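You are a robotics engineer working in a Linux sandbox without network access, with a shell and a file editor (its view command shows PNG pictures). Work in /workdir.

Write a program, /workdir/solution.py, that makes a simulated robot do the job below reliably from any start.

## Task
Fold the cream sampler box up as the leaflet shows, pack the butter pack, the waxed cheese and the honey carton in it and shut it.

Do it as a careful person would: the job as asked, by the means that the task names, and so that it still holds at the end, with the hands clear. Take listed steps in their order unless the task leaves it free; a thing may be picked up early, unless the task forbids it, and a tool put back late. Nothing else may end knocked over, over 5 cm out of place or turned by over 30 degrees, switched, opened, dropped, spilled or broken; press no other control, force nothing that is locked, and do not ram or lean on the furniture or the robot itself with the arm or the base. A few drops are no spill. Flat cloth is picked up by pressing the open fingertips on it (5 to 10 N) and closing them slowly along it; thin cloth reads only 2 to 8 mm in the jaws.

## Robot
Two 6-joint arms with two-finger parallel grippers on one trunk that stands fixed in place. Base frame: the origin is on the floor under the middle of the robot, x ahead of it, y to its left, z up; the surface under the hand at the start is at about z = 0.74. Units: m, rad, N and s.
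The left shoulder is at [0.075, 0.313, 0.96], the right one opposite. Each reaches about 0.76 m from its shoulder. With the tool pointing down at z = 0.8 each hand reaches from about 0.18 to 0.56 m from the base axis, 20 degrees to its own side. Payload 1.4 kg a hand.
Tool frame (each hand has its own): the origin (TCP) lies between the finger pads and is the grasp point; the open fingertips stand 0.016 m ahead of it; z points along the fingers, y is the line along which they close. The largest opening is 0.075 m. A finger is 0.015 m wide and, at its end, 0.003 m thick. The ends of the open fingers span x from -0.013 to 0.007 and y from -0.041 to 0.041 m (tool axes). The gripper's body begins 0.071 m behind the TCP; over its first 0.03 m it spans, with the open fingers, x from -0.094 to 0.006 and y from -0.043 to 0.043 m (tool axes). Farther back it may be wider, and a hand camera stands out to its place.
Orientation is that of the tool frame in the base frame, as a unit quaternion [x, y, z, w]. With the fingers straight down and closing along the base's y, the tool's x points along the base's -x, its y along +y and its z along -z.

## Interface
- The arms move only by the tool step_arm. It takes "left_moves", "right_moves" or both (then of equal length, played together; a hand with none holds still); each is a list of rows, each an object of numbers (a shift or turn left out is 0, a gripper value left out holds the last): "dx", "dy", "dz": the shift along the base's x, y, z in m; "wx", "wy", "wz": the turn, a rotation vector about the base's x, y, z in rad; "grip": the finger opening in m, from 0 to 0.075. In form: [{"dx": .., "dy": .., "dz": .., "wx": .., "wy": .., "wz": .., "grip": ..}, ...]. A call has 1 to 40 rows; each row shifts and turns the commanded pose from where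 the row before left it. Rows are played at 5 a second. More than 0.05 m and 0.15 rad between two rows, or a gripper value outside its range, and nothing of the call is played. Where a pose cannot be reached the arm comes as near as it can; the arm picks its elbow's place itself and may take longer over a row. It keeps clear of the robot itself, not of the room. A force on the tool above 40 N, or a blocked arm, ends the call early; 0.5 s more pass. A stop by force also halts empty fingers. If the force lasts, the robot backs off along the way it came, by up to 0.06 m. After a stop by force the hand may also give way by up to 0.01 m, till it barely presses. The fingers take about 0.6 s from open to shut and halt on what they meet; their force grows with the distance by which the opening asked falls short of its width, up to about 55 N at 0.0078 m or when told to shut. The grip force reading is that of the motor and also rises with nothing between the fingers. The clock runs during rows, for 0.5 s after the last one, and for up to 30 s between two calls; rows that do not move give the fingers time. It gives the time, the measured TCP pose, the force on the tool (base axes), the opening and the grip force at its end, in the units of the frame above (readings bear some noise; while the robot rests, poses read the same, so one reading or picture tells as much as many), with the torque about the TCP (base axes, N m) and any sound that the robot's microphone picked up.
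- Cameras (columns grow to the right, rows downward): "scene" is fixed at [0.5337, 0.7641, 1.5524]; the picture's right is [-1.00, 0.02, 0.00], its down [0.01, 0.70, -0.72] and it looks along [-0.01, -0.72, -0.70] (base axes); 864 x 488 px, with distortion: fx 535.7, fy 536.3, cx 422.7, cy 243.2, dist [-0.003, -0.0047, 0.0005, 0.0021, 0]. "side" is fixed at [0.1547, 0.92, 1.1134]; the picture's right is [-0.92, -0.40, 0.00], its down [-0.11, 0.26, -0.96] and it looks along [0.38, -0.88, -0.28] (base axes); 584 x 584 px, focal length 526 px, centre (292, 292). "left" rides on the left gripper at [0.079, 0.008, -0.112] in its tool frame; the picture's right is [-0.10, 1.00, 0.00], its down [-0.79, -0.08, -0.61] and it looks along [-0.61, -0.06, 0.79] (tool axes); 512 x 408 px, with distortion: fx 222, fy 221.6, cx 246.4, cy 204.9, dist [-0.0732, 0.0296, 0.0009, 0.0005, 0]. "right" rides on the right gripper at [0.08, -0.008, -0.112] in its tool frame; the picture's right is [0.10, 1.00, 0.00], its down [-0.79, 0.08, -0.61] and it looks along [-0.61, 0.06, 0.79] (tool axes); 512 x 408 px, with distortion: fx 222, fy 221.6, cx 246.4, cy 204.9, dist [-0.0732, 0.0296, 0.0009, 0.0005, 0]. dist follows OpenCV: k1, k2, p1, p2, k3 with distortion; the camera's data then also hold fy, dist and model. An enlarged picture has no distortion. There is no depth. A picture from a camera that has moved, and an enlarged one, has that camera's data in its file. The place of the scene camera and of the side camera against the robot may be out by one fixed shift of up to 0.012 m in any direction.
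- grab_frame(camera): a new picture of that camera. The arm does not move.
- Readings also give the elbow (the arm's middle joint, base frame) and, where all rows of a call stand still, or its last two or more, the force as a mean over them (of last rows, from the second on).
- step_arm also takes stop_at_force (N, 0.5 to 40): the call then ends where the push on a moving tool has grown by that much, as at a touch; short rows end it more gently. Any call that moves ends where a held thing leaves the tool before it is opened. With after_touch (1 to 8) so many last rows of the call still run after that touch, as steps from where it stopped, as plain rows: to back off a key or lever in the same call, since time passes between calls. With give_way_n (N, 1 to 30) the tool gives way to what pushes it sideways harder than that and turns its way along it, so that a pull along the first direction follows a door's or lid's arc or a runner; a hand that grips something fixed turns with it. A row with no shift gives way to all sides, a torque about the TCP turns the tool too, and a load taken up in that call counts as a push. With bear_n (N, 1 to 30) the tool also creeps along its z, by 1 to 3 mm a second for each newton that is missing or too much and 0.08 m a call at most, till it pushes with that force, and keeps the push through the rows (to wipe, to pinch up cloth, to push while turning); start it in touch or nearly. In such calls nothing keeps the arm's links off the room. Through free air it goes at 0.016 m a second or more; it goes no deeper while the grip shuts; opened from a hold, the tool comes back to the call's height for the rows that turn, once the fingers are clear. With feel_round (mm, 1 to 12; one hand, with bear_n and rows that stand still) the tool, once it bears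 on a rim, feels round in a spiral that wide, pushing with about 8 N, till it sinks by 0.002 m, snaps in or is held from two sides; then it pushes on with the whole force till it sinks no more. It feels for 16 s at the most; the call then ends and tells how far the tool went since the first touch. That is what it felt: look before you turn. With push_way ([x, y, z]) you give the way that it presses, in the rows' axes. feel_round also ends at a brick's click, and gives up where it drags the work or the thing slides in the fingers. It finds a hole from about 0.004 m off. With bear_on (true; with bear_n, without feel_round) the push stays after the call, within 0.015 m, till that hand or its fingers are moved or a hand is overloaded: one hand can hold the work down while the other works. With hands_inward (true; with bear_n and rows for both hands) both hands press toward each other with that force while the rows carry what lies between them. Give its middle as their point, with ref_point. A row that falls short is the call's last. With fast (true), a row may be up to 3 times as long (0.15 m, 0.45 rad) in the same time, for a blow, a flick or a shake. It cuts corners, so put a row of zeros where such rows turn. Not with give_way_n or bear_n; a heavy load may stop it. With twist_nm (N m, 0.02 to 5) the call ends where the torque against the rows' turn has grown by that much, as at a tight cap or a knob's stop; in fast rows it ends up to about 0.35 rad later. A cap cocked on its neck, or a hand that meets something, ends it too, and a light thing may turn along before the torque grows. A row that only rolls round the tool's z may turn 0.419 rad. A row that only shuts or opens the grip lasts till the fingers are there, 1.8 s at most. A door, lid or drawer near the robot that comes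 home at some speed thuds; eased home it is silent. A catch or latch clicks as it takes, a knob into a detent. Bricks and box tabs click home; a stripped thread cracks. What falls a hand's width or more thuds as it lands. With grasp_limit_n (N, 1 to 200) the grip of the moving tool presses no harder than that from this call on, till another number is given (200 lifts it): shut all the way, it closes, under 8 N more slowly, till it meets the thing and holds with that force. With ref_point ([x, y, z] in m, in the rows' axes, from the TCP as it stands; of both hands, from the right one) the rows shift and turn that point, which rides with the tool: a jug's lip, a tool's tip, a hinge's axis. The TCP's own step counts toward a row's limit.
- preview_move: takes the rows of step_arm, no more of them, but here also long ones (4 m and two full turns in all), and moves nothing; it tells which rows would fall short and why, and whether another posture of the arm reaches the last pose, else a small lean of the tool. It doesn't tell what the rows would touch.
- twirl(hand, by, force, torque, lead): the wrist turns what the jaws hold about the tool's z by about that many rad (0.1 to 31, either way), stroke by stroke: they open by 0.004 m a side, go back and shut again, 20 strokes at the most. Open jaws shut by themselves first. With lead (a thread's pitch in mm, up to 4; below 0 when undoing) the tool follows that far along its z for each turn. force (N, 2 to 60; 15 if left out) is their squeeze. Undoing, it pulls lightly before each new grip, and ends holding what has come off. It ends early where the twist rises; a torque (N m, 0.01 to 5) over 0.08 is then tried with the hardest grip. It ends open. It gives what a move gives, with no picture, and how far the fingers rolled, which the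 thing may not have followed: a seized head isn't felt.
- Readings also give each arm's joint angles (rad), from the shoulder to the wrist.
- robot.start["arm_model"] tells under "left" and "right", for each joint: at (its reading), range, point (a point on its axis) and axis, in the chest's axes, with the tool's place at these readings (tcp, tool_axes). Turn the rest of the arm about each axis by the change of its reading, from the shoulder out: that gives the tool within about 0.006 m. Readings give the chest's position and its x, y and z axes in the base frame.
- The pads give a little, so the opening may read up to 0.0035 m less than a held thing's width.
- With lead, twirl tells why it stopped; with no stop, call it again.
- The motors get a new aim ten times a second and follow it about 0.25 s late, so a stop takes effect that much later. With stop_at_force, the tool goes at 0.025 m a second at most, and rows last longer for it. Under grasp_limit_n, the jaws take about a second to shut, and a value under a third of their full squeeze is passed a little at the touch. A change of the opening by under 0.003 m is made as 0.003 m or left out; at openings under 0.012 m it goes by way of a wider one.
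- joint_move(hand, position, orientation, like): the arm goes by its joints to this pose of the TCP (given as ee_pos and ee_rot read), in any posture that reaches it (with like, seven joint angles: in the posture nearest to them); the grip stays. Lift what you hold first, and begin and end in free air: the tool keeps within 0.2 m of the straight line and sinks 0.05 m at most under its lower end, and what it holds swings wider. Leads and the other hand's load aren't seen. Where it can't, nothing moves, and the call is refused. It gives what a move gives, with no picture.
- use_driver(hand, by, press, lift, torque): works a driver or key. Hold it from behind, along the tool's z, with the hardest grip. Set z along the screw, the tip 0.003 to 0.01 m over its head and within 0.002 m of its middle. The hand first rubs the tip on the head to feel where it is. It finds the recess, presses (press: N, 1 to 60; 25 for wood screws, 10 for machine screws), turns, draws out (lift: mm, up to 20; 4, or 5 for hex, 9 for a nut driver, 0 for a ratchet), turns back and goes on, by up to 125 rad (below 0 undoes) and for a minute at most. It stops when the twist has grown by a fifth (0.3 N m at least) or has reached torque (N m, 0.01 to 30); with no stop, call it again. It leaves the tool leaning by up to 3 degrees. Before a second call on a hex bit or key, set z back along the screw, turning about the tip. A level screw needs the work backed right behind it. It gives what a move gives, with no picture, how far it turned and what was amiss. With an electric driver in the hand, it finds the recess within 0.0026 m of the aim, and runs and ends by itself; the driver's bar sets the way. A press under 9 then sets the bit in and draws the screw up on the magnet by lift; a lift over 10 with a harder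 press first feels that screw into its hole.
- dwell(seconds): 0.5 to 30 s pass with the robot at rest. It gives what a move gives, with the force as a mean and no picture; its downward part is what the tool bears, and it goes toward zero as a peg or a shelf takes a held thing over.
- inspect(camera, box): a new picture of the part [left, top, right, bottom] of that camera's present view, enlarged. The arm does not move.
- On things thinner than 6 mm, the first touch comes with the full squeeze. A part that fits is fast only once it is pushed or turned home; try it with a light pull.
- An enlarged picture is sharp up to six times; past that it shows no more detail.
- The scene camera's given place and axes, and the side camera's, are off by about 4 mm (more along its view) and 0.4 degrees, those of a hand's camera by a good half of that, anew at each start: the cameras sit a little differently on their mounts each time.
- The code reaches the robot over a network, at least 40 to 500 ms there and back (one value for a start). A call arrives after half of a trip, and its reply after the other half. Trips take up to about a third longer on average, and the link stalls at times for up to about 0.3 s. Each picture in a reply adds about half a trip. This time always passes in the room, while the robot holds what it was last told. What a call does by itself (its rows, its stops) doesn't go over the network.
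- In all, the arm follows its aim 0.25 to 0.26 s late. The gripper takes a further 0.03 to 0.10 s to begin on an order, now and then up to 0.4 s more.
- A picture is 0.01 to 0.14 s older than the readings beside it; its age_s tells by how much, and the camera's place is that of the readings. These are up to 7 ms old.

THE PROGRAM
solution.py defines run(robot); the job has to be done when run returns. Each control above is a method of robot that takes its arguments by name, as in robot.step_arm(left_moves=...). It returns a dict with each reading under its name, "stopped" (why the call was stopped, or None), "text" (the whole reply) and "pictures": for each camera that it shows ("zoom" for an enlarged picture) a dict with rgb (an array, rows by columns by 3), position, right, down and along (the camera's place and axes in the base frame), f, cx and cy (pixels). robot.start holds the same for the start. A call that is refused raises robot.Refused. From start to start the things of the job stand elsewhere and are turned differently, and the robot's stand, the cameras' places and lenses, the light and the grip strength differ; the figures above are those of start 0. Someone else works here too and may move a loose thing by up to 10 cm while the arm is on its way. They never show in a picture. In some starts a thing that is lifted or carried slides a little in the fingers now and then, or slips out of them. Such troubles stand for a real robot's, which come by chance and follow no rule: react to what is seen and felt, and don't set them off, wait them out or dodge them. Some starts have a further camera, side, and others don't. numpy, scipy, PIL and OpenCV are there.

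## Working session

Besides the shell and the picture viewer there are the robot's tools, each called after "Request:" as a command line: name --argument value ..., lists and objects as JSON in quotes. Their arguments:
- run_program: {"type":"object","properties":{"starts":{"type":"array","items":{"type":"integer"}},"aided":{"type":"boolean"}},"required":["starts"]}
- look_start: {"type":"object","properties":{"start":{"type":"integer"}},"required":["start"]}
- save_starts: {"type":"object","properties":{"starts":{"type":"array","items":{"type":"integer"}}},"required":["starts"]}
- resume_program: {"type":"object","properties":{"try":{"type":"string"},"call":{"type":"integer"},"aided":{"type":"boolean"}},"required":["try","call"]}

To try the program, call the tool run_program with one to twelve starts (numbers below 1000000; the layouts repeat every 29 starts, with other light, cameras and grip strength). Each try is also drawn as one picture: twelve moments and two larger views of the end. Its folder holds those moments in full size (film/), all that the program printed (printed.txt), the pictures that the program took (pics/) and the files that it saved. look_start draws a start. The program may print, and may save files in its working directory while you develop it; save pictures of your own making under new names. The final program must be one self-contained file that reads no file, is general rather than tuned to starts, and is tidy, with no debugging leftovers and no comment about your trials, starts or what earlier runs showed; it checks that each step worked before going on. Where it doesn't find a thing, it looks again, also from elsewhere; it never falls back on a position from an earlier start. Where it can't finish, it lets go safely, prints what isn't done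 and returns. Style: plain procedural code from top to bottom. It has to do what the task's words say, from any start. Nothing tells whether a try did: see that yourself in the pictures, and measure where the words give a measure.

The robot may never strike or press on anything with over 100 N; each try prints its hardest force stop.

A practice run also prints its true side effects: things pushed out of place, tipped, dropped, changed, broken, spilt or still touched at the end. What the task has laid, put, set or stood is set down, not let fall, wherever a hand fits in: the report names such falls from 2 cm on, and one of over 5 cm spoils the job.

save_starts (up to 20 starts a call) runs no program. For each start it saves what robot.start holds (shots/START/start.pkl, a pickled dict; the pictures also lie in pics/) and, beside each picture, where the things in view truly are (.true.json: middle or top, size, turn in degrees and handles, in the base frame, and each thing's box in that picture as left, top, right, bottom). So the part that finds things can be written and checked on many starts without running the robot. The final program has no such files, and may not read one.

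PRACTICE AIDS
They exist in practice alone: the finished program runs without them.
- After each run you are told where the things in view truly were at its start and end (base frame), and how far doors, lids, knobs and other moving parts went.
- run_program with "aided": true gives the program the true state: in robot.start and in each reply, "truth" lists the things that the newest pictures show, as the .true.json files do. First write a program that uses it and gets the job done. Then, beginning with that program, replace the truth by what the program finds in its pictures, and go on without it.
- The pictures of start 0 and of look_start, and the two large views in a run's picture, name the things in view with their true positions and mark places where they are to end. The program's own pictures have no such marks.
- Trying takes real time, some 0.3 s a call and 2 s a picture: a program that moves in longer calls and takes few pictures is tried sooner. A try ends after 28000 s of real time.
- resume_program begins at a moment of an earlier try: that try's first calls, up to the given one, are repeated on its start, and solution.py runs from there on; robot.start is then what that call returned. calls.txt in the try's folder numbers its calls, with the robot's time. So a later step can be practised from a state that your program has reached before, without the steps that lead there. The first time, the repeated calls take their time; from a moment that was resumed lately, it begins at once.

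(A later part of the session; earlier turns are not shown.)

```bash
cd /workdir; ls; cat w/lib.py
```

```text
pics
runs
shots
solution.py
start0
w
import numpy as np, pickle, os, glob, cv2
from scipy.spatial.transform import Rotation as Rot
np.set_printoptions(precision=1,suppress=True,linewidth=220)
H=('left','right')
DOWN=np.diag([-1.,1,-1])
TIP=np.array([-.003,0,.016])
def rz(d): return Rot.from_euler('z',d,degrees=True).as_matrix()
def rx(d): return Rot.from_euler('x',d,degrees=True).as_matrix()
def ry(d): return Rot.from_euler('y',d,degrees=True).as_matrix()
SH={'right side':'Rs','left side':'Ls','right front ear':'Rfe','left front ear':'Lfe','right back ear':'Rbe','left back ear':'Lbe','front wall':'fw','wall top':'wt','inner wall':'iw','back wall':'bw','lid':'lid','right lid wing':'Rw','left lid wing':'Lw','lid flap':'fl'}
KP=np.array([80,80,80,10,10,10.]); JJ=[0,1,3,4,5,6]
AM=pickle.load(open('/workdir/shots/0/start.pkl','rb'))['arm_model']
ARM={h:dict(p=np.array(AM[h]['point'])[JJ]+[0,0,.96],a=np.array(AM[h]['axis'])[JJ],q=np.array(AM[h]['at'])[JJ],lim=np.array(AM[h]['range'])[JJ],tcp=np.array(AM[h]['tcp'])+[0,0,.96],R=Rot.from_matrix(np.array(AM[h]['tool_axes']).T).as_matrix()) for h in H}
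def fk(h,q):
    m=ARM[h]; R=np.eye(3); t=np.zeros(3); pts=[]; ax=[]
    for p,a,r in zip(m['p'],m['a'],Rot.from_rotvec(m['a']*(q-m['q'])[:,None]).as_matrix()):
        pts.append(R@p+t); ax.append(R@a); t=t+R@(p-r@p); R=R@r
    T=R@m['tcp']+t; ax=np.array(ax)
    return T,R@m['R'],np.vstack([np.cross(ax,T-np.array(pts)).T,ax.T])
def ik(h,p,R,q,off=np.zeros(3)):
    """joint angles that put the tool point off at p, turned as nearly like R as the joint ranges allow"""
    lo,hi=ARM[h]['lim'][:,0]+.05,ARM[h]['lim'][:,1]-.05; w=np.array([1,1,1,.03,.03,.03]); lo[2]=.6; q=np.clip(q,lo,hi)
    for i in range(40):
        T,Rq,Jm=fk(h,q); a=Rq@off; Jm[:3]+=np.cross(Jm[3:].T,a).T
        e=np.r_[p-T-a,Rot.from_matrix(R@Rq.T).as_rotvec()]*w; Jm=Jm*w[:,None]; free=np.ones(6,bool)
        for _ in range(3):
            A=Jm*free; d=np.linalg.solve(A.T@A+2e-6*np.eye(6),A.T@e)
            stuck=((q<=lo)&(d<0))|((q>=hi)&(d>0))
            if not stuck.any(): break
            free&=~stuck
        q=np.clip(q+d/max(1,abs(d).max()/.2),lo,hi)
        if abs(d).max()<1e-5: break
    return q,np.linalg.norm(e[3:])/.03+np.linalg.norm(e[:3])*20
def P(p=None,R=None,g=None,F=None,off=TIP): return (p,R,g,F,off)
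class X:
    def __init__(s,robot,state=None):
        s.rb=robot; s.r=robot.start; s.n=0; s.f=open('log.txt','w'); s.states={}
        s.cmd={h:[np.array(s.r[h+'_ee_pos']),Rot.from_quat(s.r[h+'_ee_rot']).as_matrix(),s.r[h+'_width'],np.array(s.r[h+'_ee_pos']),Rot.from_quat(s.r[h+'_ee_rot']).as_matrix(),np.zeros(3),np.array(s.r[h+'_joint angles'])[JJ]] for h in H} if 'left_ee_pos' in s.r else None
        s.truth=s.r.get('truth')
        if state:
            s.n=state[1]; s.cmd,s.r=pickle.load(open(glob.glob(f'/workdir/runs/{state[0]:03d}_*/states.pkl')[0],'rb'))[state[1]]
            s.truth=s.r.get('truth')
    def log(s,*a): print(*a,file=s.f,flush=True)
    def done(s,r):
        s.n+=1
        if 'left_ee_pos' in r: s.r={k:v for k,v in r.items() if k!='pictures'}
        if 'truth' in r: s.truth=r['truth']
        s.states[s.n]=({h:[np.array(x) for x in s.cmd[h]] for h in H},s.r); pickle.dump(s.states,open('states.pkl','wb'))
        return r
    def pose(s,h): return np.array(s.r[h+'_ee_pos']),Rot.from_quat(s.r[h+'_ee_rot']).as_matrix()
    def tip(s,h,off=TIP): p,R=s.pose(h); return p+R@off
    def ctip(s,h,off=TIP): return s.cmd[h][3]+s.cmd[h][4]@off
    def box(s):
        t=[t for t in s.truth if t['name']=='cream sampler box'][0]
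        return np.array([t['centre'][0],t['centre'][1],.74]),rz(t['yaw']+90)
    def ang(s): return {SH[t['name'][18:]]:t['now'] for t in s.truth if 'now' in t}
    def setframe(s): s.c,s.B=s.box()
    def W(s,u,v,z): return s.c+s.B@np.array([u,v,z])/1000
    def L(s,p): return s.B.T@(p-s.c)*1000
    def go(s,left=None,right=None,v=.03,w=.13,df=3,**kw):
        """each: list of P(...) way points; equal number for both hands"""
        W={h:(x if isinstance(x,list) else [x]) for h,x in zip(H,(left,right)) if x is not None}
        warned=False; rows={h:[] for h in W}; poses={h:[] for h in W}
        cur={h:list(s.cmd[h]) for h in W}   # cmd p,R,g, wanted p,R,F,q
        for k in range(max(len(x) for x in W.values())):
            n=1; seg={}
            for h in W:
                wp=W[h][k] if k<len(W[h]) else P()
                p,R,g,F,off=wp
                g0,p0,R0,F0=cur[h][2:6]; R=R0 if R is None else R; g=g0 if g is None else g; F=F0 if F is None else np.array(F,float)
                t0=p0+R0@off; p=t0 if p is None else p
                rv=Rot.from_matrix(R@R0.T).as_rotvec(); seg[h]=(t0,p,R0,rv,g0,g,F0,F,off)
                n=max(n,int(np.ceil(np.linalg.norm(p-t0)/v)),int(np.ceil(np.linalg.norm(rv)/w)),int(np.ceil(np.linalg.norm(F-F0)/df)))
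            for h in W:
                t0,p,R0,rv,g0,g,F0,F,off=seg[h]
                for i in range(1,n+1):
                    R=Rot.from_rotvec(rv*i/n).as_matrix()@R0; pw=t0+(p-t0)*i/n-R@off; f=F0+(F-F0)*i/n
                    q,e=ik(h,pw+R@off,R,cur[h][6],off)
                    if e>.09 and not warned: warned=True; s.log('  UNREACH',h,round(e,3),s.L(pw+R@off),q)
                    _,Rq,Jm=fk(h,q); lim=ARM[h]['lim']; pc,Rc,_=fk(h,np.clip(q+Jm.T@np.r_[f,np.cross(Rq@off,f)]/KP,lim[:,0]+.03,lim[:,1]-.03))
                    d=pc-cur[h][0]; r=Rot.from_matrix(Rc@cur[h][1].T).as_rotvec(); gg=float(g0+(g-g0)*i/n)
                    if np.linalg.norm(d)<5e-5 and np.linalg.norm(r)<3e-4: pc,Rc=cur[h][:2]; d=r=np.zeros(3)
                    rows[h].append(dict(dx=float(d[0]),dy=float(d[1]),dz=float(d[2]),wx=float(r[0]),wy=float(r[1]),wz=float(r[2]),grip=min(max(gg,0),.075)))
                    cur[h]=[pc,Rc,gg,pw,R,f,q]; poses[h].append(cur[h])
        N=len(next(iter(rows.values()))); r2={h:[] for h in rows}; p2={h:[] for h in rows}
        for i in range(N):
            k=int(max(max(np.linalg.norm([rows[h][i][c] for c in ('dx','dy','dz')])/.048,np.linalg.norm([rows[h][i][c] for c in ('wx','wy','wz')])/.148) for h in rows))+1
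            for h in rows:
                r2[h]+=[{c:(v if c=='grip' else v/k) for c,v in rows[h][i].items()}]*k; p2[h]+=[poses[h][i]]*k
        rows,poses=r2,p2; N=len(next(iter(rows.values())))
        for a in range(0,N,40):
            r=s.rb.step_arm(**{h+'_moves':rows[h][a:a+40] for h in rows},**kw)
            for h in rows: s.cmd[h]=list(poses[h][min(a+40,N)-1])
            if r['stopped']:
                s.log('  STOP',r['stopped'])
                for h in H:
                    p=np.array(r[h+'_ee_pos']); R=Rot.from_quat(r[h+'_ee_rot']).as_matrix()
                    s.cmd[h]=[p,R,s.cmd[h][2],p,R,np.zeros(3),np.array(r[h+'_joint angles'])[JJ]]
            if extra(r): s.log('  TEXT',extra(r))
            for k in r:
                if 'sound' in k or 'short' in k or 'reach' in k or 'hear' in k: s.log('  *',k,r[k])
            s.done(r)
            if r['stopped'] or any('reach' in k for k in r): raise RuntimeError('stopped')
        return r
    def st(s,tag,hands=H,keys=None):
        c,B=s.box(); o=f'{s.n} {tag}: box{s.L(c)[:2]} {np.degrees(np.arctan2((s.B.T@B)[1,0],(s.B.T@B)[0,0])):.0f}'
        t=[t for t in s.truth if t['name']=='cream sampler box'][0]
        if t['tilt']: o+=f" tilt{t['tilt']}"
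        for h in hands:
            o+=f" {h[0].upper()} tip{s.L(s.tip(h))} err{s.L(s.ctip(h))-s.L(s.tip(h))} F{s.B.T@np.array(s.r[h+'_contact_force'])} w{s.r[h+'_width']*1000:.0f}"
        s.log(o,' '.join(f'{k}={v:.0f}' for k,v in s.ang().items() if abs(v)>.5 and (keys is None or k in keys)))
    def pic(s,cam): return s.done(s.rb.grab_frame(camera=cam))['pictures'][cam]
    def zoom(s,cam,P,r=.15):
        c=s.rb.start['pictures'][cam] if cam in s.rb.start.get('pictures',{}) and 'dist' in s.rb.start['pictures'].get('left',{}) else None
        if c is None:
            st=glob.glob(os.getcwd())[0].split('start')[1].split('_')[0]
            c=pickle.load(open(f'/workdir/shots/{st}/start.pkl','rb'))['pictures'][cam]
        d=P-c['position']; z=d@c['along']; x=c['f']*(d@c['right'])/z+c['cx']; y=c['f']*(d@c['down'])/z+c['cy']; k=c['f']*r/z
        h,w=c['rgb'].shape[:2]; ky=k*h/w
        return s.done(s.rb.inspect(camera=cam,box=[int(max(x-k,0)),int(max(y-ky,0)),int(min(x+k,w)),int(min(y+ky,h))]))['pictures']['zoom']
import re
def extra(r): return [l for l in r['text'].split('\n') if not re.match(r'(left|right|chest|time)',l)]
def _sync(s,h,p,R):
    q,e=ik(h,p,R,np.array(s.r[h+'_joint angles'])[JJ])
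    r=s.rb.joint_move(hand=h,position=[float(v) for v in p],orientation=[float(v) for v in Rot.from_matrix(R).as_quat()],like=[float(v) for v in np.insert(q,2,0)])
    s.cmd[h]=[p,R,s.cmd[h][2],p,R,np.zeros(3),q]; s.done(r)
    s.log('sync',h,np.degrees(np.array(r[h+'_joint angles'])[JJ]-q),extra(r))
X.sync=_sync
```

```bash
cd /workdir; cat w/steps.py; cat solution.py; cat w/show.py
```

```text
from lib import *
Z=np.array([0,0,1.])
def cs(a): return np.cos(np.radians(a)),np.sin(np.radians(a))
def rot(ax,d): return Rot.from_rotvec(np.array(ax,float)/np.linalg.norm(ax)*np.radians(d)).as_matrix()
def other(h): return H[1-H.index(h)]
def sg(h): return 1 if h=='left' else -1
def lean(e,t,R=DOWN):
    """tool top leans toward horizontal direction e by t degrees"""
    return rot(np.cross(Z,e),t)@R
def across(e):
    """fingers down, closing along e, camera toward the robot"""
    y=e if e[1]>0 else -e
    return np.c_[np.cross(y,-Z),y,-Z]
def outer(R,e,g): return TIP+[0,np.sign(R[:,1]@e)*g/2,0]
def hold(x,h,p,R,F=20):
    x.go(**{h:[P(p+Z*.1,R,0,[0,0,0]),P(p+Z*.012)]})
    x.go(**{h:[P(p+Z*.003,F=[0,0,-3]),P(F=[0,0,-F])]},v=.008,df=6)
def unhold(x,h,up=.1):
    p=x.ctip(h); x.go(**{h:[P(F=[0,0,0]),P(p+Z*up)]},df=8)
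def bite(x,h,o,e,L,top=38,N=12,T=5,t0=8,roll=.8,FH=20,pitch=0,key=None,g=.05):
    """friction lift. o hinge point on table, e outward, L panel length"""
    R0=rot(e,pitch*-np.sign(e[1]))@across(e); R=lean(e,t0,R0); off=outer(R,e,g); k=other(h)
    x.go(**{h:[P(o+e*(L+.013)+Z*.07,R,g,[0,0,0],off),P(o+e*(L+.013)+Z*.01,off=off)]})
    x.go(**{h:[P(o+e*(L+.013),F=-3*Z,off=off),P(o+e*(L-.003),F=-6*e-3.5*Z,off=off),P(off=off)]},v=.006)
    p=x.tip(h,off); x.log('  seat',(p-o)@e*1000-L*1000,(p[2]-.74)*1000)
    x.go(**{h:P(p,F=-N*e-4*Z,off=off),k:P(F=.6*N*e-FH*Z)})
    p=x.tip(h,off); x.log('  seat',(p-o)@e*1000-L*1000,(p[2]-.74)*1000)
    w=[]
    w.append(P(p,F=-N*e-Z,off=off)); arc=np.cumsum([0,.001,.002,.002,.003,.003,.004,.004]+[.005]*30); arc=np.degrees(arc/L)
    for i,a in enumerate(list(arc[arc<top])+[top]):
        c,s=cs(a); r=e*c+Z*s; c,s=cs(a*.6); rf=e*c+Z*s; t=Z*c-e*s
        w.append(P(p+L*(r-e),lean(e,t0-roll*a,R0),F=-N*rf+t*min(T,1+i*.9)*np.interp(a,[18,35],[1,.4]),off=off))
    x.go(**{h:w},df=6)
    x.st('bitten',[h],key)
    p=x.ctip(h,off)
    x.go(**{h:[P(F=[0,0,0],off=off),P(p+e*.025+Z*.005,lean(e,t0,R0),off=off)],k:P(F=-FH*Z)},df=6)
    x.st('rest',[],key)
def wedge(x,h,o,e,L,top=140,T=3.5,t0=40,t1=45,r=None,pitch=0,key=None,g=.07,back=60,wait=2):
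    R0=rot(e,pitch*-np.sign(e[1]))@across(e); R=lean(e,t0,R0); off=outer(R,e,g); r=r or L-.011
    x.go(**{h:[P(o+e*(L+.018)+Z*.025,R,g,[0,0,0],off),P(o+e*(L+.018)+Z*.004,off=off)]})
    x.go(**{h:[P(o+e*(r-.002)+Z*.003,F=-2*e,off=off),P(off=off)]},v=.007)
    x.st('under',[h],key); x.log('  tipz',(x.tip(h,off)[2]-.74)*1000)
    w=[]
    for a in np.linspace(10,top,14):
        c,s=cs(a); tt=t0+(t1-t0)*np.clip((a-70)/50,0,1)
        w.append(P(o-e*.003+r*(e*c+Z*s),lean(e,tt,R0),F=(Z*c-e*s)*T if a>40 else -e*T+Z*T*.7,off=off))
    x.go(**{h:w+[P(off=off)]*(1+wait*5)})
    x.st('over',[h],key)
    w=[]
    for a in np.linspace(top,back,5):
        c,s=cs(a); w.append(P(o-e*.003+r*(e*c+Z*s),lean(e,t0+(t1-t0)*np.clip((a-70)/50,0,1),R0),F=[0,0,0],off=off))
    x.go(**{h:w+[P(o+e*(L+.02)+Z*(L+.02),off=off)]})
    x.st('rest',[],key)
def side(x,h):
    s=sg(h); e=x.B@[0,s,0]; o=x.W(0,s*101.5,0); k=other(h); key=['Ls' if s>0 else 'Rs']
    hold(x,k,x.W(0,-s*45,0),lean(-e,22,across(e)))
    bite(x,h,o,e,.051,key=key,top=36,roll=.6)
    wedge(x,h,o,e,.051,key=key)
def ear(x,h,f,top=160,sa=72,s0=.014):
    s=sg(h); e=x.B@[0,s,0]; U=x.B@[f,0,0]; c,sn=cs(sa); d=e*c+Z*sn; n=Z*c-e*sn
    o=x.W(f*63,s*101.5,0)+d*s0; R=lambda a: lean(e,np.interp(a,[40,130],[40,0]),across(e))
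    def at(a): c,s=cs(a); return o+np.interp(a,[60,130],[.047,.040])*(U*c+n*s)-n*np.interp(a,[-30,0,90],[.0,0,0])
    def ff(a): c,s=cs(a); return 1.2*(n*c-U*s)
    p=at(0)+e*.022
    x.go(**{h:[P(p+e*.03+Z*.06,R(0),0,[0,0,0]),P(p)]})
    for A in ([0,10,20,30,40,50],[60,70,80,90,100],list(range(110,top+1,10))+[top]*3):
        x.go(**{h:[P(at(a),R(a),F=ff(a)) for a in A]})
        x.st('ear %d'%A[-1],[h])
    x.go(**{h:[P(at(a),R(max(a,120)),F=[0,0,0]) for a in np.linspace(top,top-60,4)]+[P(at(top-60)+Z*.07)]})
    x.st('ear rest',[])
def ear(x,h,f,top=150,sa=80,s0=.027,r=.028):
    s=sg(h); e=x.B@[0,s,0]; U=x.B@[f,0,0]; c,sn=cs(sa); d=e*c+Z*sn; n=Z*c-e*sn
    o=x.W(f*63,s*101.5,1.5)+d*s0
    def at(a): c,s=cs(a); return o+r*(U*c+n*s)
    def R(a): c,s=cs(a); X=-(U*c+n*s); return np.c_[X,np.cross(-d,X),-d]
    a0=0 if f>0 else 28
    p=at(0)+e*.004
    q=x.ctip(h); x.go(**{h:[P(p+d*.07,R(a0),.035,[0,0,0])]},w=.14); x.go(**{h:[P(p),P(g=0),P(),P()]},v=.02)
    x.st('pinched',[h])
    for A in ([15,30,45,60],list(np.linspace(70,top,8))+[top]*4):
        x.go(**{h:[P(at(a),R(max(a,a0))) for a in A]})
        x.st('ear %d'%A[-1],[h])
    x.go(**{h:[P(at(a),R(a)) for a in np.linspace(top,85,6)]+[P(g=.025),P(),P(at(85)+Z*.06)]})
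    x.st('ear rest',[])
    return R
def thing(x,name): return [t for t in x.truth if t['name'].startswith(name)][0]
def yawR(a): return rz(a)@DOWN
def move_item(x,h,p,a,q,b,up=.008):
    p=np.r_[p[:2],.748]; q=np.r_[q[:2],.749]
    x.go(**{h:[P(p+Z*.1,yawR(a),.075,[0,0,0]),P(p)]})
    x.go(**{h:P(g=0)},grasp_limit_n=6); x.go(**{h:[P(),P()]}); x.st('grip',[h],[]); x.log(x.r[h+'_finger_force'])
    x.go(**{h:[P(p+Z*up),P(q+Z*up,yawR(b)),P(q)]},v=.02)
    x.go(**{h:[P(g=.075),P(),P(),P(q+Z*.1)]},grasp_limit_n=200)
def turn_box(x,h,c1,da):
    s=sg(h); e=x.B@[0,s,0]; R=lean(e,5,across(e)); p=x.W(-35,s*103.5,26)
    x.go(**{h:[P(p+Z*.08+e*.008,R,.04,[0,0,0]),P(p+e*.008),P(p,g=.02),P(g=0),P(),P()]})
    w=[P(x.c+(c1-x.c)*t+rz(da*t)@(p-x.c),rz(da*t)@R) for t in np.linspace(0,1,10)]
    x.go(**{h:w+[P(),P(g=.03),P(),P(),P(w[-1][0]+Z*.09+rz(da)@e*.008)]})
    x.setframe(); x.log('box',x.c,np.degrees(np.arctan2(x.B[1,0],x.B[0,0])),x.c*1000-c1*1000)
def front(x):
    h='right'; e=x.B@[-1,0,0]; o=x.W(-66.5,0,0); key=['fw','wt','iw']
    hold(x,'left',x.W(5,15,0),lean(-e,33,across(e)))
    bite(x,h,o,e,.105,key=key,top=26,roll=.7,T=4)
def roll(x):
    h='right'; e=x.B@[-1,0,0]; o=x.W(-66.5,0,0); R0=across(e); L=.105; r=.093
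    x.go(right=[P(o+e*(L+.02)+Z*.03,lean(e,40,R0),0,[0,0,0]),P(o+e*(L+.02)+Z*.006),P(o+e*r+Z*.005)],v=.015)
    x.st('under',[h])
    for A in (range(10,61,10),(70,80,90)):
        w=[]
        for a in A:
            c,s=cs(a); t=Z*c-e*s; w.append(P(o+r*(e*c+Z*s)-t*.004,F=3*t))
        x.go(right=w); x.st('up',[h])
    x.pic('left')
    o2=o+Z*.052
    for A in ((10,20,30),(40,50,60),(70,80,90)):
        w=[]
        for a in A:
            c,s=cs(a); t=-Z*s-e*c; w.append(P(o2+.043*(Z*c-e*s)-t*.003,lean(e,np.interp(a,[20,90],[40,5]),R0),F=6*t-2*Z))
        x.go(right=w+[P()],v=.01); x.st('roll',[h]); x.zoom('side',o2,.12)
def raise_front(x):
    h='right'; e=x.B@[-1,0,0]; o=x.W(-66.5,0,1.5); R0=across(e); key=['fw','wt','iw','Ls','Rs','Lfe','Rfe']
    def D(a): c,s=cs(a); return e*c+Z*s
    def at(f,a,r=.028): return o+.053*D(f)+r*D(a)
    R=lean(e,45,R0); g=.04; off=outer(R,e,g)
    x.go(right=[P(o+e*.125+Z*.03,R,g,[0,0,0],off),P(o+e*.12+Z*.006,off=off),P(at(0,20,.03)-Z*.004,off=off)],v=.012)
    x.go(right=[P(at(0,45),g=0),P(),P()],v=.006); x.st('pinched',[h],key)
    for A in ((10,20,30),(40,50,60),(70,80,90,90)):
        x.go(right=[P(at(f,45+f*.68),lean(e,45-f*.68,R0),F=-1*Z-e*1) for f in A]); x.st('up',[h],key)
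    x.zoom('side',o+Z*.04,.12)
    x.go(right=[P(at(f,45+f*.68),lean(e,45-f*.68,R0),F=[0,0,0]) for f in (75,60,50)]+[P(g=.03),P(),P(at(50,80,.075))]); x.st('rest',[h],key)
def roll(x):
    h='right'; e=x.B@[-1,0,0]; o=x.W(-66.5,0,1.5); R0=across(e); key=['fw','wt','iw','Ls','Rs','Lfe','Rfe']
    def D(a): c,s=cs(a); return e*c+Z*s
    def at(f,a,r=.04): return o+.053*D(f)+r*D(a)+.005*D(a-90)
    x.go(right=[P(at(45,80,.075)+e*.03,lean(e,30,R0),0),P(at(45,80)+e*.025)])
    g=.06
    for A in (((45,80,0),(60,100,1.5),(75,118,3),(90,135,4)),((90,150,5),(90,165,6),(90,180,6))):
        x.go(right=[P(at(f,a),lean(e,np.interp(a,[110,170],[30,0]),R0),F=T*D(a+90)) for f,a,T in A]+[P()],v=.008); x.st('roll',[h],key); x.zoom('side',o+Z*.04,.12)
    p=x.ctip(h)
    def inner(g): return TIP+[0,-np.sign(R0[:,1]@e)*g/2,0]
    x.go(right=[P(p+e*gg/2,g=gg) for gg in (.015,.03,.045,.06)]+[P()]); x.st('open',[h],key)
    for A in (((195,.058),(210,.054),(225,.046)),((240,.036),(255,.026),(270,.016))):
        x.go(right=[P(at(90,a,.036)+e*gg/2,g=gg,F=-Z*5*max(0,-cs(a)[0])) for a,gg in A]+[P()],v=.005); x.st('down',[h],key); x.zoom('side',o+Z*.04,.12)
    r=x.go(right=[P(o+Z*.016-e*.004,g=0),P(),P(),P()]); x.st('shut',[h],key); x.log(r['text'][-300:])
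    x.go(right=[P(g=.03),P(),P(),P(o+Z*.12)]); x.st('rest',[h],key); x.zoom('side',o+Z*.04,.12)
def lock(x):
    h='right'; e=x.B@[-1,0,0]; o=x.W(-66.5,0,1.5); R0=across(e); key=['fw','wt','iw','Ls','Rs','Lfe','Rfe']
    def at(th,r=.037): c,s=cs(th); return o+Z*(.053-r*s)-e*(.007+r*c)
    for A in (((0,.058,8),(12,.054,11),(25,.050,13)),((35,.044,13),(45,.038,13),(55,.032,12)),((65,.025,10),(75,.018,8))):
        r=x.go(right=[P(at(th)+e*gg/2,g=gg,F=-Z*T) for th,gg,T in A]+[P()],v=.005); x.st('down',[h],key)
    r=x.go(right=[P(o+Z*.016-e*.004,g=0,F=-Z*5),P(),P(),P()]); x.st('shut',[h],key); x.log(r['text'][-200:]); x.zoom('side',o+Z*.04,.12)
    x.go(right=[P(g=.03,F=[0,0,0]),P(),P(),P(o+Z*.12)]); x.st('rest',[h],key); x.zoom('side',o+Z*.04,.12)
def flatten(x,h,o,e,L,top=172,key=None,wait=3,g=.07,F=8,t0=40):
    """wedge under a raised panel and carry it over until it lies on its parent"""
    R0=across(e); R=lean(e,t0,R0); off=outer(R,e,g); r=L-.010
    x.go(**{h:[P(o+e*(L+.018)+Z*.025,R,g,[0,0,0],off),P(o+e*(L+.018)+Z*.004,off=off)]})
    x.go(**{h:[P(o+e*(r-.002)+Z*.003,F=-2*e,off=off),P(off=off)]},v=.007)
    x.st('under',[h],key)
    w=[]
    for a in np.linspace(10,130,13):
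        c,s=cs(a); w.append(P(o-e*.003+r*(e*c+Z*s),F=(Z*c-e*s)*5 if a>40 else -e*4+Z*4,off=off))
    x.go(**{h:w}); x.st('130',[h],key)
    w=[]
    for a in np.linspace(140,top,4):
        c,s=cs(a); w.append(P(o+r*(e*c+Z*s)+Z*.004,F=(Z*c-e*s)*F,off=off))
    x.go(**{h:w+[P(off=off)]*(1+wait*5)}); x.st('flat',[h],key)
    w=[]
    for a in np.linspace(top,70,5):
        c,s=cs(a); w.append(P(o+r*(e*c+Z*s),F=[0,0,0],off=off))
    x.go(**{h:w+[P(o+e*(L+.02)+Z*(L+.02),off=off)]})
    x.st('rest',[],key)
def flatten(x,h,o,e,L,top=175,key=None,wait=3,F=8,t0=40):
    R0=across(e); R=lean(e,t0,R0); r=L-.010
    x.go(**{h:[P(o+e*(L+.018)+Z*.025,R,0,[0,0,0]),P(o+e*(L+.018)+Z*.005)]})
    x.go(**{h:[P(o+e*(r-.002)+Z*.004,F=-2*e),P()]},v=.007)
    x.st('under',[h],key)
    w=[]
    for a in np.linspace(10,130,13):
        c,s=cs(a); w.append(P(o+r*(e*c+Z*s),F=(Z*c-e*s)*5 if a>40 else -e*4+Z*4))
    x.go(**{h:w}); x.st('130',[h],key)
    w=[]
    for a in np.linspace(140,top,4):
        c,s=cs(a); w.append(P(o+r*(e*c+Z*s)+Z*.004,F=(Z*c-e*s)*F))
    x.go(**{h:w+[P()]}); x.st('flat',[h],key)
    x.go(**{h:[P()]*(wait*5)}); x.st('flat',[h],key)
    w=[]
    for a in np.linspace(top,70,5):
        c,s=cs(a); w.append(P(o+r*(e*c+Z*s),F=[0,0,0]))
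    x.go(**{h:w+[P(o+e*(L+.02)+Z*(L+.02))]})
    x.st('rest',[],key)
def flap(x):
    e=x.B@[1,0,0]; o=x.W(240,0,0); key=['fl','lid','bw']
    hold(x,'right',x.W(175,0,0),lean(-e,42,across(e)),F=26)
    bite(x,'left',o,e,.0415,key=key,top=40,roll=.5,N=16,T=9,FH=26)
    x.zoom('side',o,.12)
    flatten(x,'left',o,e,.0415,key=key)
    x.zoom('side',o,.12)
def flap(x):
    e=x.B@[1,0,0]; o=x.W(240,0,0); key=['fl','lid','bw']; h='left'
    hold(x,"right",x.W(-10,0,0),lean(-e,15,across(e)),F=20)
    bite(x,h,x.W(66.5,0,0),e,.215,key=key,top=28,roll=.8,N=12,T=2.5,FH=20)
    x.zoom('side',o,.15)
    R=lean(e,40,across(e)); L=.0415; r=L-.010
    x.go(left=[P(o+e*(L+.02)+Z*.04,R,0,[0,0,0]),P(o+e*(L+.02)+Z*.006),P(o+e*(r-.004)+Z*.005)],v=.015); x.st('under',[h],key)
    unhold(x,'right'); 
    x.go(right=P(x.W(180,0,100)))
    x.go(right=[P(x.W(180,0,30)),P(x.W(180,0,5),F=-3*Z),P(F=-22*Z)],left=[P(),P(F=2*Z),P(o+e*r+Z*.01,F=5*Z-3*e)],v=.01,df=6); x.st('pressed',H,key)
    x.zoom('side',o,.15)
    for A in ((25,40,55,70),(85,100,115,130)):
        w=[]
        for a in A:
            c,s=cs(a); w.append(P(o+r*(e*c+Z*s),F=(Z*c-e*s)*6))
        x.go(left=w); x.st('%d'%a,[h],key)
    w=[]
    for a in np.linspace(140,175,4):
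        c,s=cs(a); w.append(P(o+r*(e*c+Z*s)+Z*.004,F=(Z*c-e*s)*9))
    x.go(**{h:w+[P()]}); x.st('flat',[h],key)
    x.go(**{h:[P()]*15}); x.st('flat',[h],key); x.zoom('side',o,.12)
    w=[]
    for a in np.linspace(175,70,5):
        c,s=cs(a); w.append(P(o+r*(e*c+Z*s),F=[0,0,0]))
    x.go(**{h:w+[P(o+e*(L+.02)+Z*(L+.02))]})
    x.st('rest',[],key)
def carry_box(x,h,p,R,c1,da):
    x.go(**{h:[P(p+Z*.09,R,.04,[0,0,0]),P(p),P(g=0),P(),P()]})
    w=[P(x.c+(c1-x.c)*t+rz(da*t)@(p-x.c),rz(da*t)@R) for t in np.linspace(0,1,10)]
    x.go(**{h:w+[P(),P(g=.03),P(),P(),P(w[-1][0]+Z*.09)]})
    x.setframe(); x.log('box',x.c*1000,np.degrees(np.arctan2(x.B[1,0],x.B[0,0])),x.c*1000-c1*1000)
def wing(x,h):
    s=sg(h); e=x.B@[0,s,0]; o=x.W(183,s*97.3,0); k=other(h); key=['Lw' if s>0 else 'Rw','lid']
    hold(x,k,x.W(178,-s*55,0),lean(-e,22,across(e)))
    bite(x,h,o,e,.042,key=key,top=40,roll=.6,t0=12)
    flatten(x,h,o,e,.042,key=key)
    x.zoom('side',o,.12)
def bite(x,h,o,e,L,N=17,t0=12,t1=4,FH=28,key=None,g=.05,zc=.024,FC=5):
    R0=across(e); R=lean(e,t0,R0); off=outer(R,e,g); k=other(h)
    x.go(**{h:[P(o+e*(L+.013)+Z*.07,R,g,[0,0,0],off),P(o+e*(L+.013)+Z*.01,off=off)]})
    x.go(**{h:[P(o+e*(L+.013),F=-3*Z,off=off),P(o+e*(L-.003),F=-6*e-3.5*Z,off=off),P(off=off)]},v=.006)
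    p=x.tip(h,off)
    x.go(**{h:P(p-e*.004,F=-N*e-4*Z,off=off),k:P(F=FC*e-FH*Z)})
    p=x.tip(h,off); x.log('  seat',round((p-o)@e*1000-L*1000,1),round((p[2]-.74)*1000,1))
    w=[P(p,F=-N*e-Z,off=off)]+[P(p+Z*zc*t,lean(e,t0+(t1-t0)*t,R0),F=-N*e,off=off) for t in np.linspace(0,1,7)]
    c,s=cs(45); q=p+L*(e*c+Z*s-e)
    w+=[P(p+(q-p)*.5+Z*zc*.5,F=-N*.7*e-2*Z,off=off),P(q,F=-N*.35*e-2*Z,off=off),P(q,F=[0,0,0],off=off)]
    x.go(**{h:w},df=7); x.st('bitten',[h],key)
    x.go(**{h:[P(q+Z*.03,off=off),P(o+e*(L+.02)+Z*.06,R,off=off)],k:P(F=-20*Z)},df=6)
    x.st('rest',[],key)
def flatten(x,h,o,e,L,top=175,key=None,wait=3,F=8,t0=40,g=.06):
    R=lean(e,t0,across(e)); r=L-.010; off=outer(R,e,g)
    x.go(**{h:[P(o+e*(L+.015)+Z*.03,R,g,[0,0,0],off),P(o+e*(L+.015)+Z*.01,off=off)]})
    x.go(**{h:[P(o+e*(L+.015)-Z*.002,F=-2*Z,off=off),P(off=off)]},v=.005)
    z0=x.tip(h,off)[2]-.74; x.log('  z0',round(z0*1000,1))
    o=o+Z*z0
    x.go(**{h:[P(o+e*(L+.015)+Z*.001,F=[0,0,0],off=off),P(o+e*(r-.004)+Z*.001,F=-3*e,off=off),P(off=off)]},v=.006)
    x.st('under',[h],key); x.log('  ',x.L(x.tip(h,off)))
    w=[]
    for a in np.linspace(10,130,13):
        c,s=cs(a); gg=np.interp(a,[50,110],[g,0]); w.append(P(o+r*(e*c+Z*s)-R[:,1]*np.sign(R[:,1]@e)*gg/2,g=gg,F=(Z*c-e*s)*5 if a>40 else -e*4+Z*4))
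    x.go(**{h:w}); x.st('130',[h],key)
    w=[]
    for a in np.linspace(140,top,4):
        c,s=cs(a); w.append(P(o+r*(e*c+Z*s)+Z*.004,F=(Z*c-e*s)*F))
    x.go(**{h:w+[P()]}); x.st('flat',[h],key)
    x.go(**{h:[P()]*(wait*5)}); x.st('flat',[h],key)
    w=[]
    for a in np.linspace(top,70,5):
        c,s=cs(a); w.append(P(o+r*(e*c+Z*s),F=[0,0,0]))
    x.go(**{h:w+[P(o+e*(L+.02)+Z*(L+.02))]})
    x.st('rest',[],key)
def wing(x,h):
    s=sg(h); e=x.B@[0,s,0]; o=x.W(188,s*97.3,0); k=other(h); key=['Lw' if s>0 else 'Rw','lid']
    hold(x,k,x.W(184,-s*60,0),lean(-e,22,across(e)))
    bite(x,h,o,e,.042,key=key)
    flatten(x,h,o,e,.042,key=key)
import sys; sys.path.insert(0,'/workdir/w')
from steps import *
def attempt(x,h,o,e,L,yaw=0,pitch=0,N=12,t0=8,way=1,g=.05,Fd=4):
    ax=np.cross(Z,e); R0=rz(yaw)@rot(e,pitch)@across(e); R=lean(e,t0,R0); off=outer(R,e,g)
    x.go(**{h:[P(o+e*(L+.015)+Z*.03,R,g,[0,0,0],off),P(o+e*(L+.013)+Z*.01,off=off)]})
    x.go(**{h:[P(o+e*(L+.013),F=-3*Z,off=off),P(o+e*(L-.003),F=-6*e-3.5*Z,off=off),P(off=off)]},v=.006)
    p=x.tip(h,off)
    x.go(**{h:P(p-e*.004,F=-N*e-Fd*Z,off=off)})
    p=x.tip(h,off); out=f'z{(p[2]-.74)*1000:.1f} '
    x.go(**{h:[P(p,F=-N*e-Z,off=off),P(p+Z*.006,F=-N*e,off=off)]},v=.003)
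    zc=.006; t=t0
    for i in range(16):
        a=x.ang().get('Lw' if h=='left' else 'Rw',-1); q=x.tip(h,off)
        if (p-q)@e>.012: out+=' POP'; break
        out+=f' {t}:{a:.0f}/{(q-p)[2]*1000-L*1000*np.sin(np.radians(a)):.1f}'
        if a<6.5: zc+=.003
        else: t+=4*way
        if t>40 or t<-12 or a>16: break
        x.go(**{h:P(p+Z*zc,lean(e,t,R0),off=off)})
    x.go(**{h:[P(x.tip(h,off),F=[0,0,0],off=off),P(x.tip(h,off)+Z*.02+e*.01,off=off),P(o+e*(L+.02)+Z*.03,R,off=off)]},df=9)
    return out+f" rest {x.ang().get('Lw')}"
def run(robot):
    x=X(robot,(41,123)); x.setframe(); h='left'; e=x.B@[0,1,0]; L=.042; o=x.W(194,97.3,0)
    x.sync(h,x.W(190,170,100),DOWN)
    x.go(right=P(F=-26*Z+4*e))
    for kw in ({},dict(way=-1),dict(yaw=7),dict(yaw=-7),dict(pitch=7),dict(pitch=-7),dict(yaw=7,pitch=7),dict(yaw=7,pitch=-7),dict(yaw=-7,pitch=7),dict(yaw=-7,pitch=-7),dict(N=8),dict(N=17),dict(Fd=10)):
        x.setframe(); o=x.W(194,97.3,0)
        x.log(kw,attempt(x,h,o,e,L,**kw))
import sys,glob,cv2,numpy as np,os
d=sorted(glob.glob('/workdir/runs/*'))[-1] if len(sys.argv)<2 or sys.argv[1]=='-' else glob.glob(f'/workdir/runs/{int(sys.argv[1]):03d}_*')[0]
print(d)
if os.path.exists(d+'/log.txt'): print(open(d+'/log.txt').read())
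fs=[f for f in sorted(glob.glob(d+'/pics/*.png')) if not os.path.basename(f).startswith('000')]
if len(sys.argv)>2: fs=[f for f in fs if int(os.path.basename(f).split('_')[0]) in map(int,sys.argv[2:])]
if os.path.exists('/workdir/w/a.png'): os.remove('/workdir/w/a.png')
if fs:
    Hh=400 if len(fs)<=6 else 300; rows=[[]]; Wd=1600
    for f in fs:
        im=cv2.imread(f); im=cv2.resize(im,(int(im.shape[1]*Hh/im.shape[0]),Hh),interpolation=cv2.INTER_AREA); cv2.putText(im,os.path.basename(f)[:-4],(3,15),0,.5,(0,255,0),2)
        if sum(i.shape[1] for i in rows[-1])+im.shape[1]>Wd: rows.append([])
        rows[-1].append(im)
    rows=[np.hstack(r) for r in rows]; Wd=max(r.shape[1] for r in rows)
    cv2.imwrite('/workdir/w/a.png',np.vstack([np.pad(r,((0,0),(0,Wd-r.shape[1]),(0,0))) for r in rows]))
```

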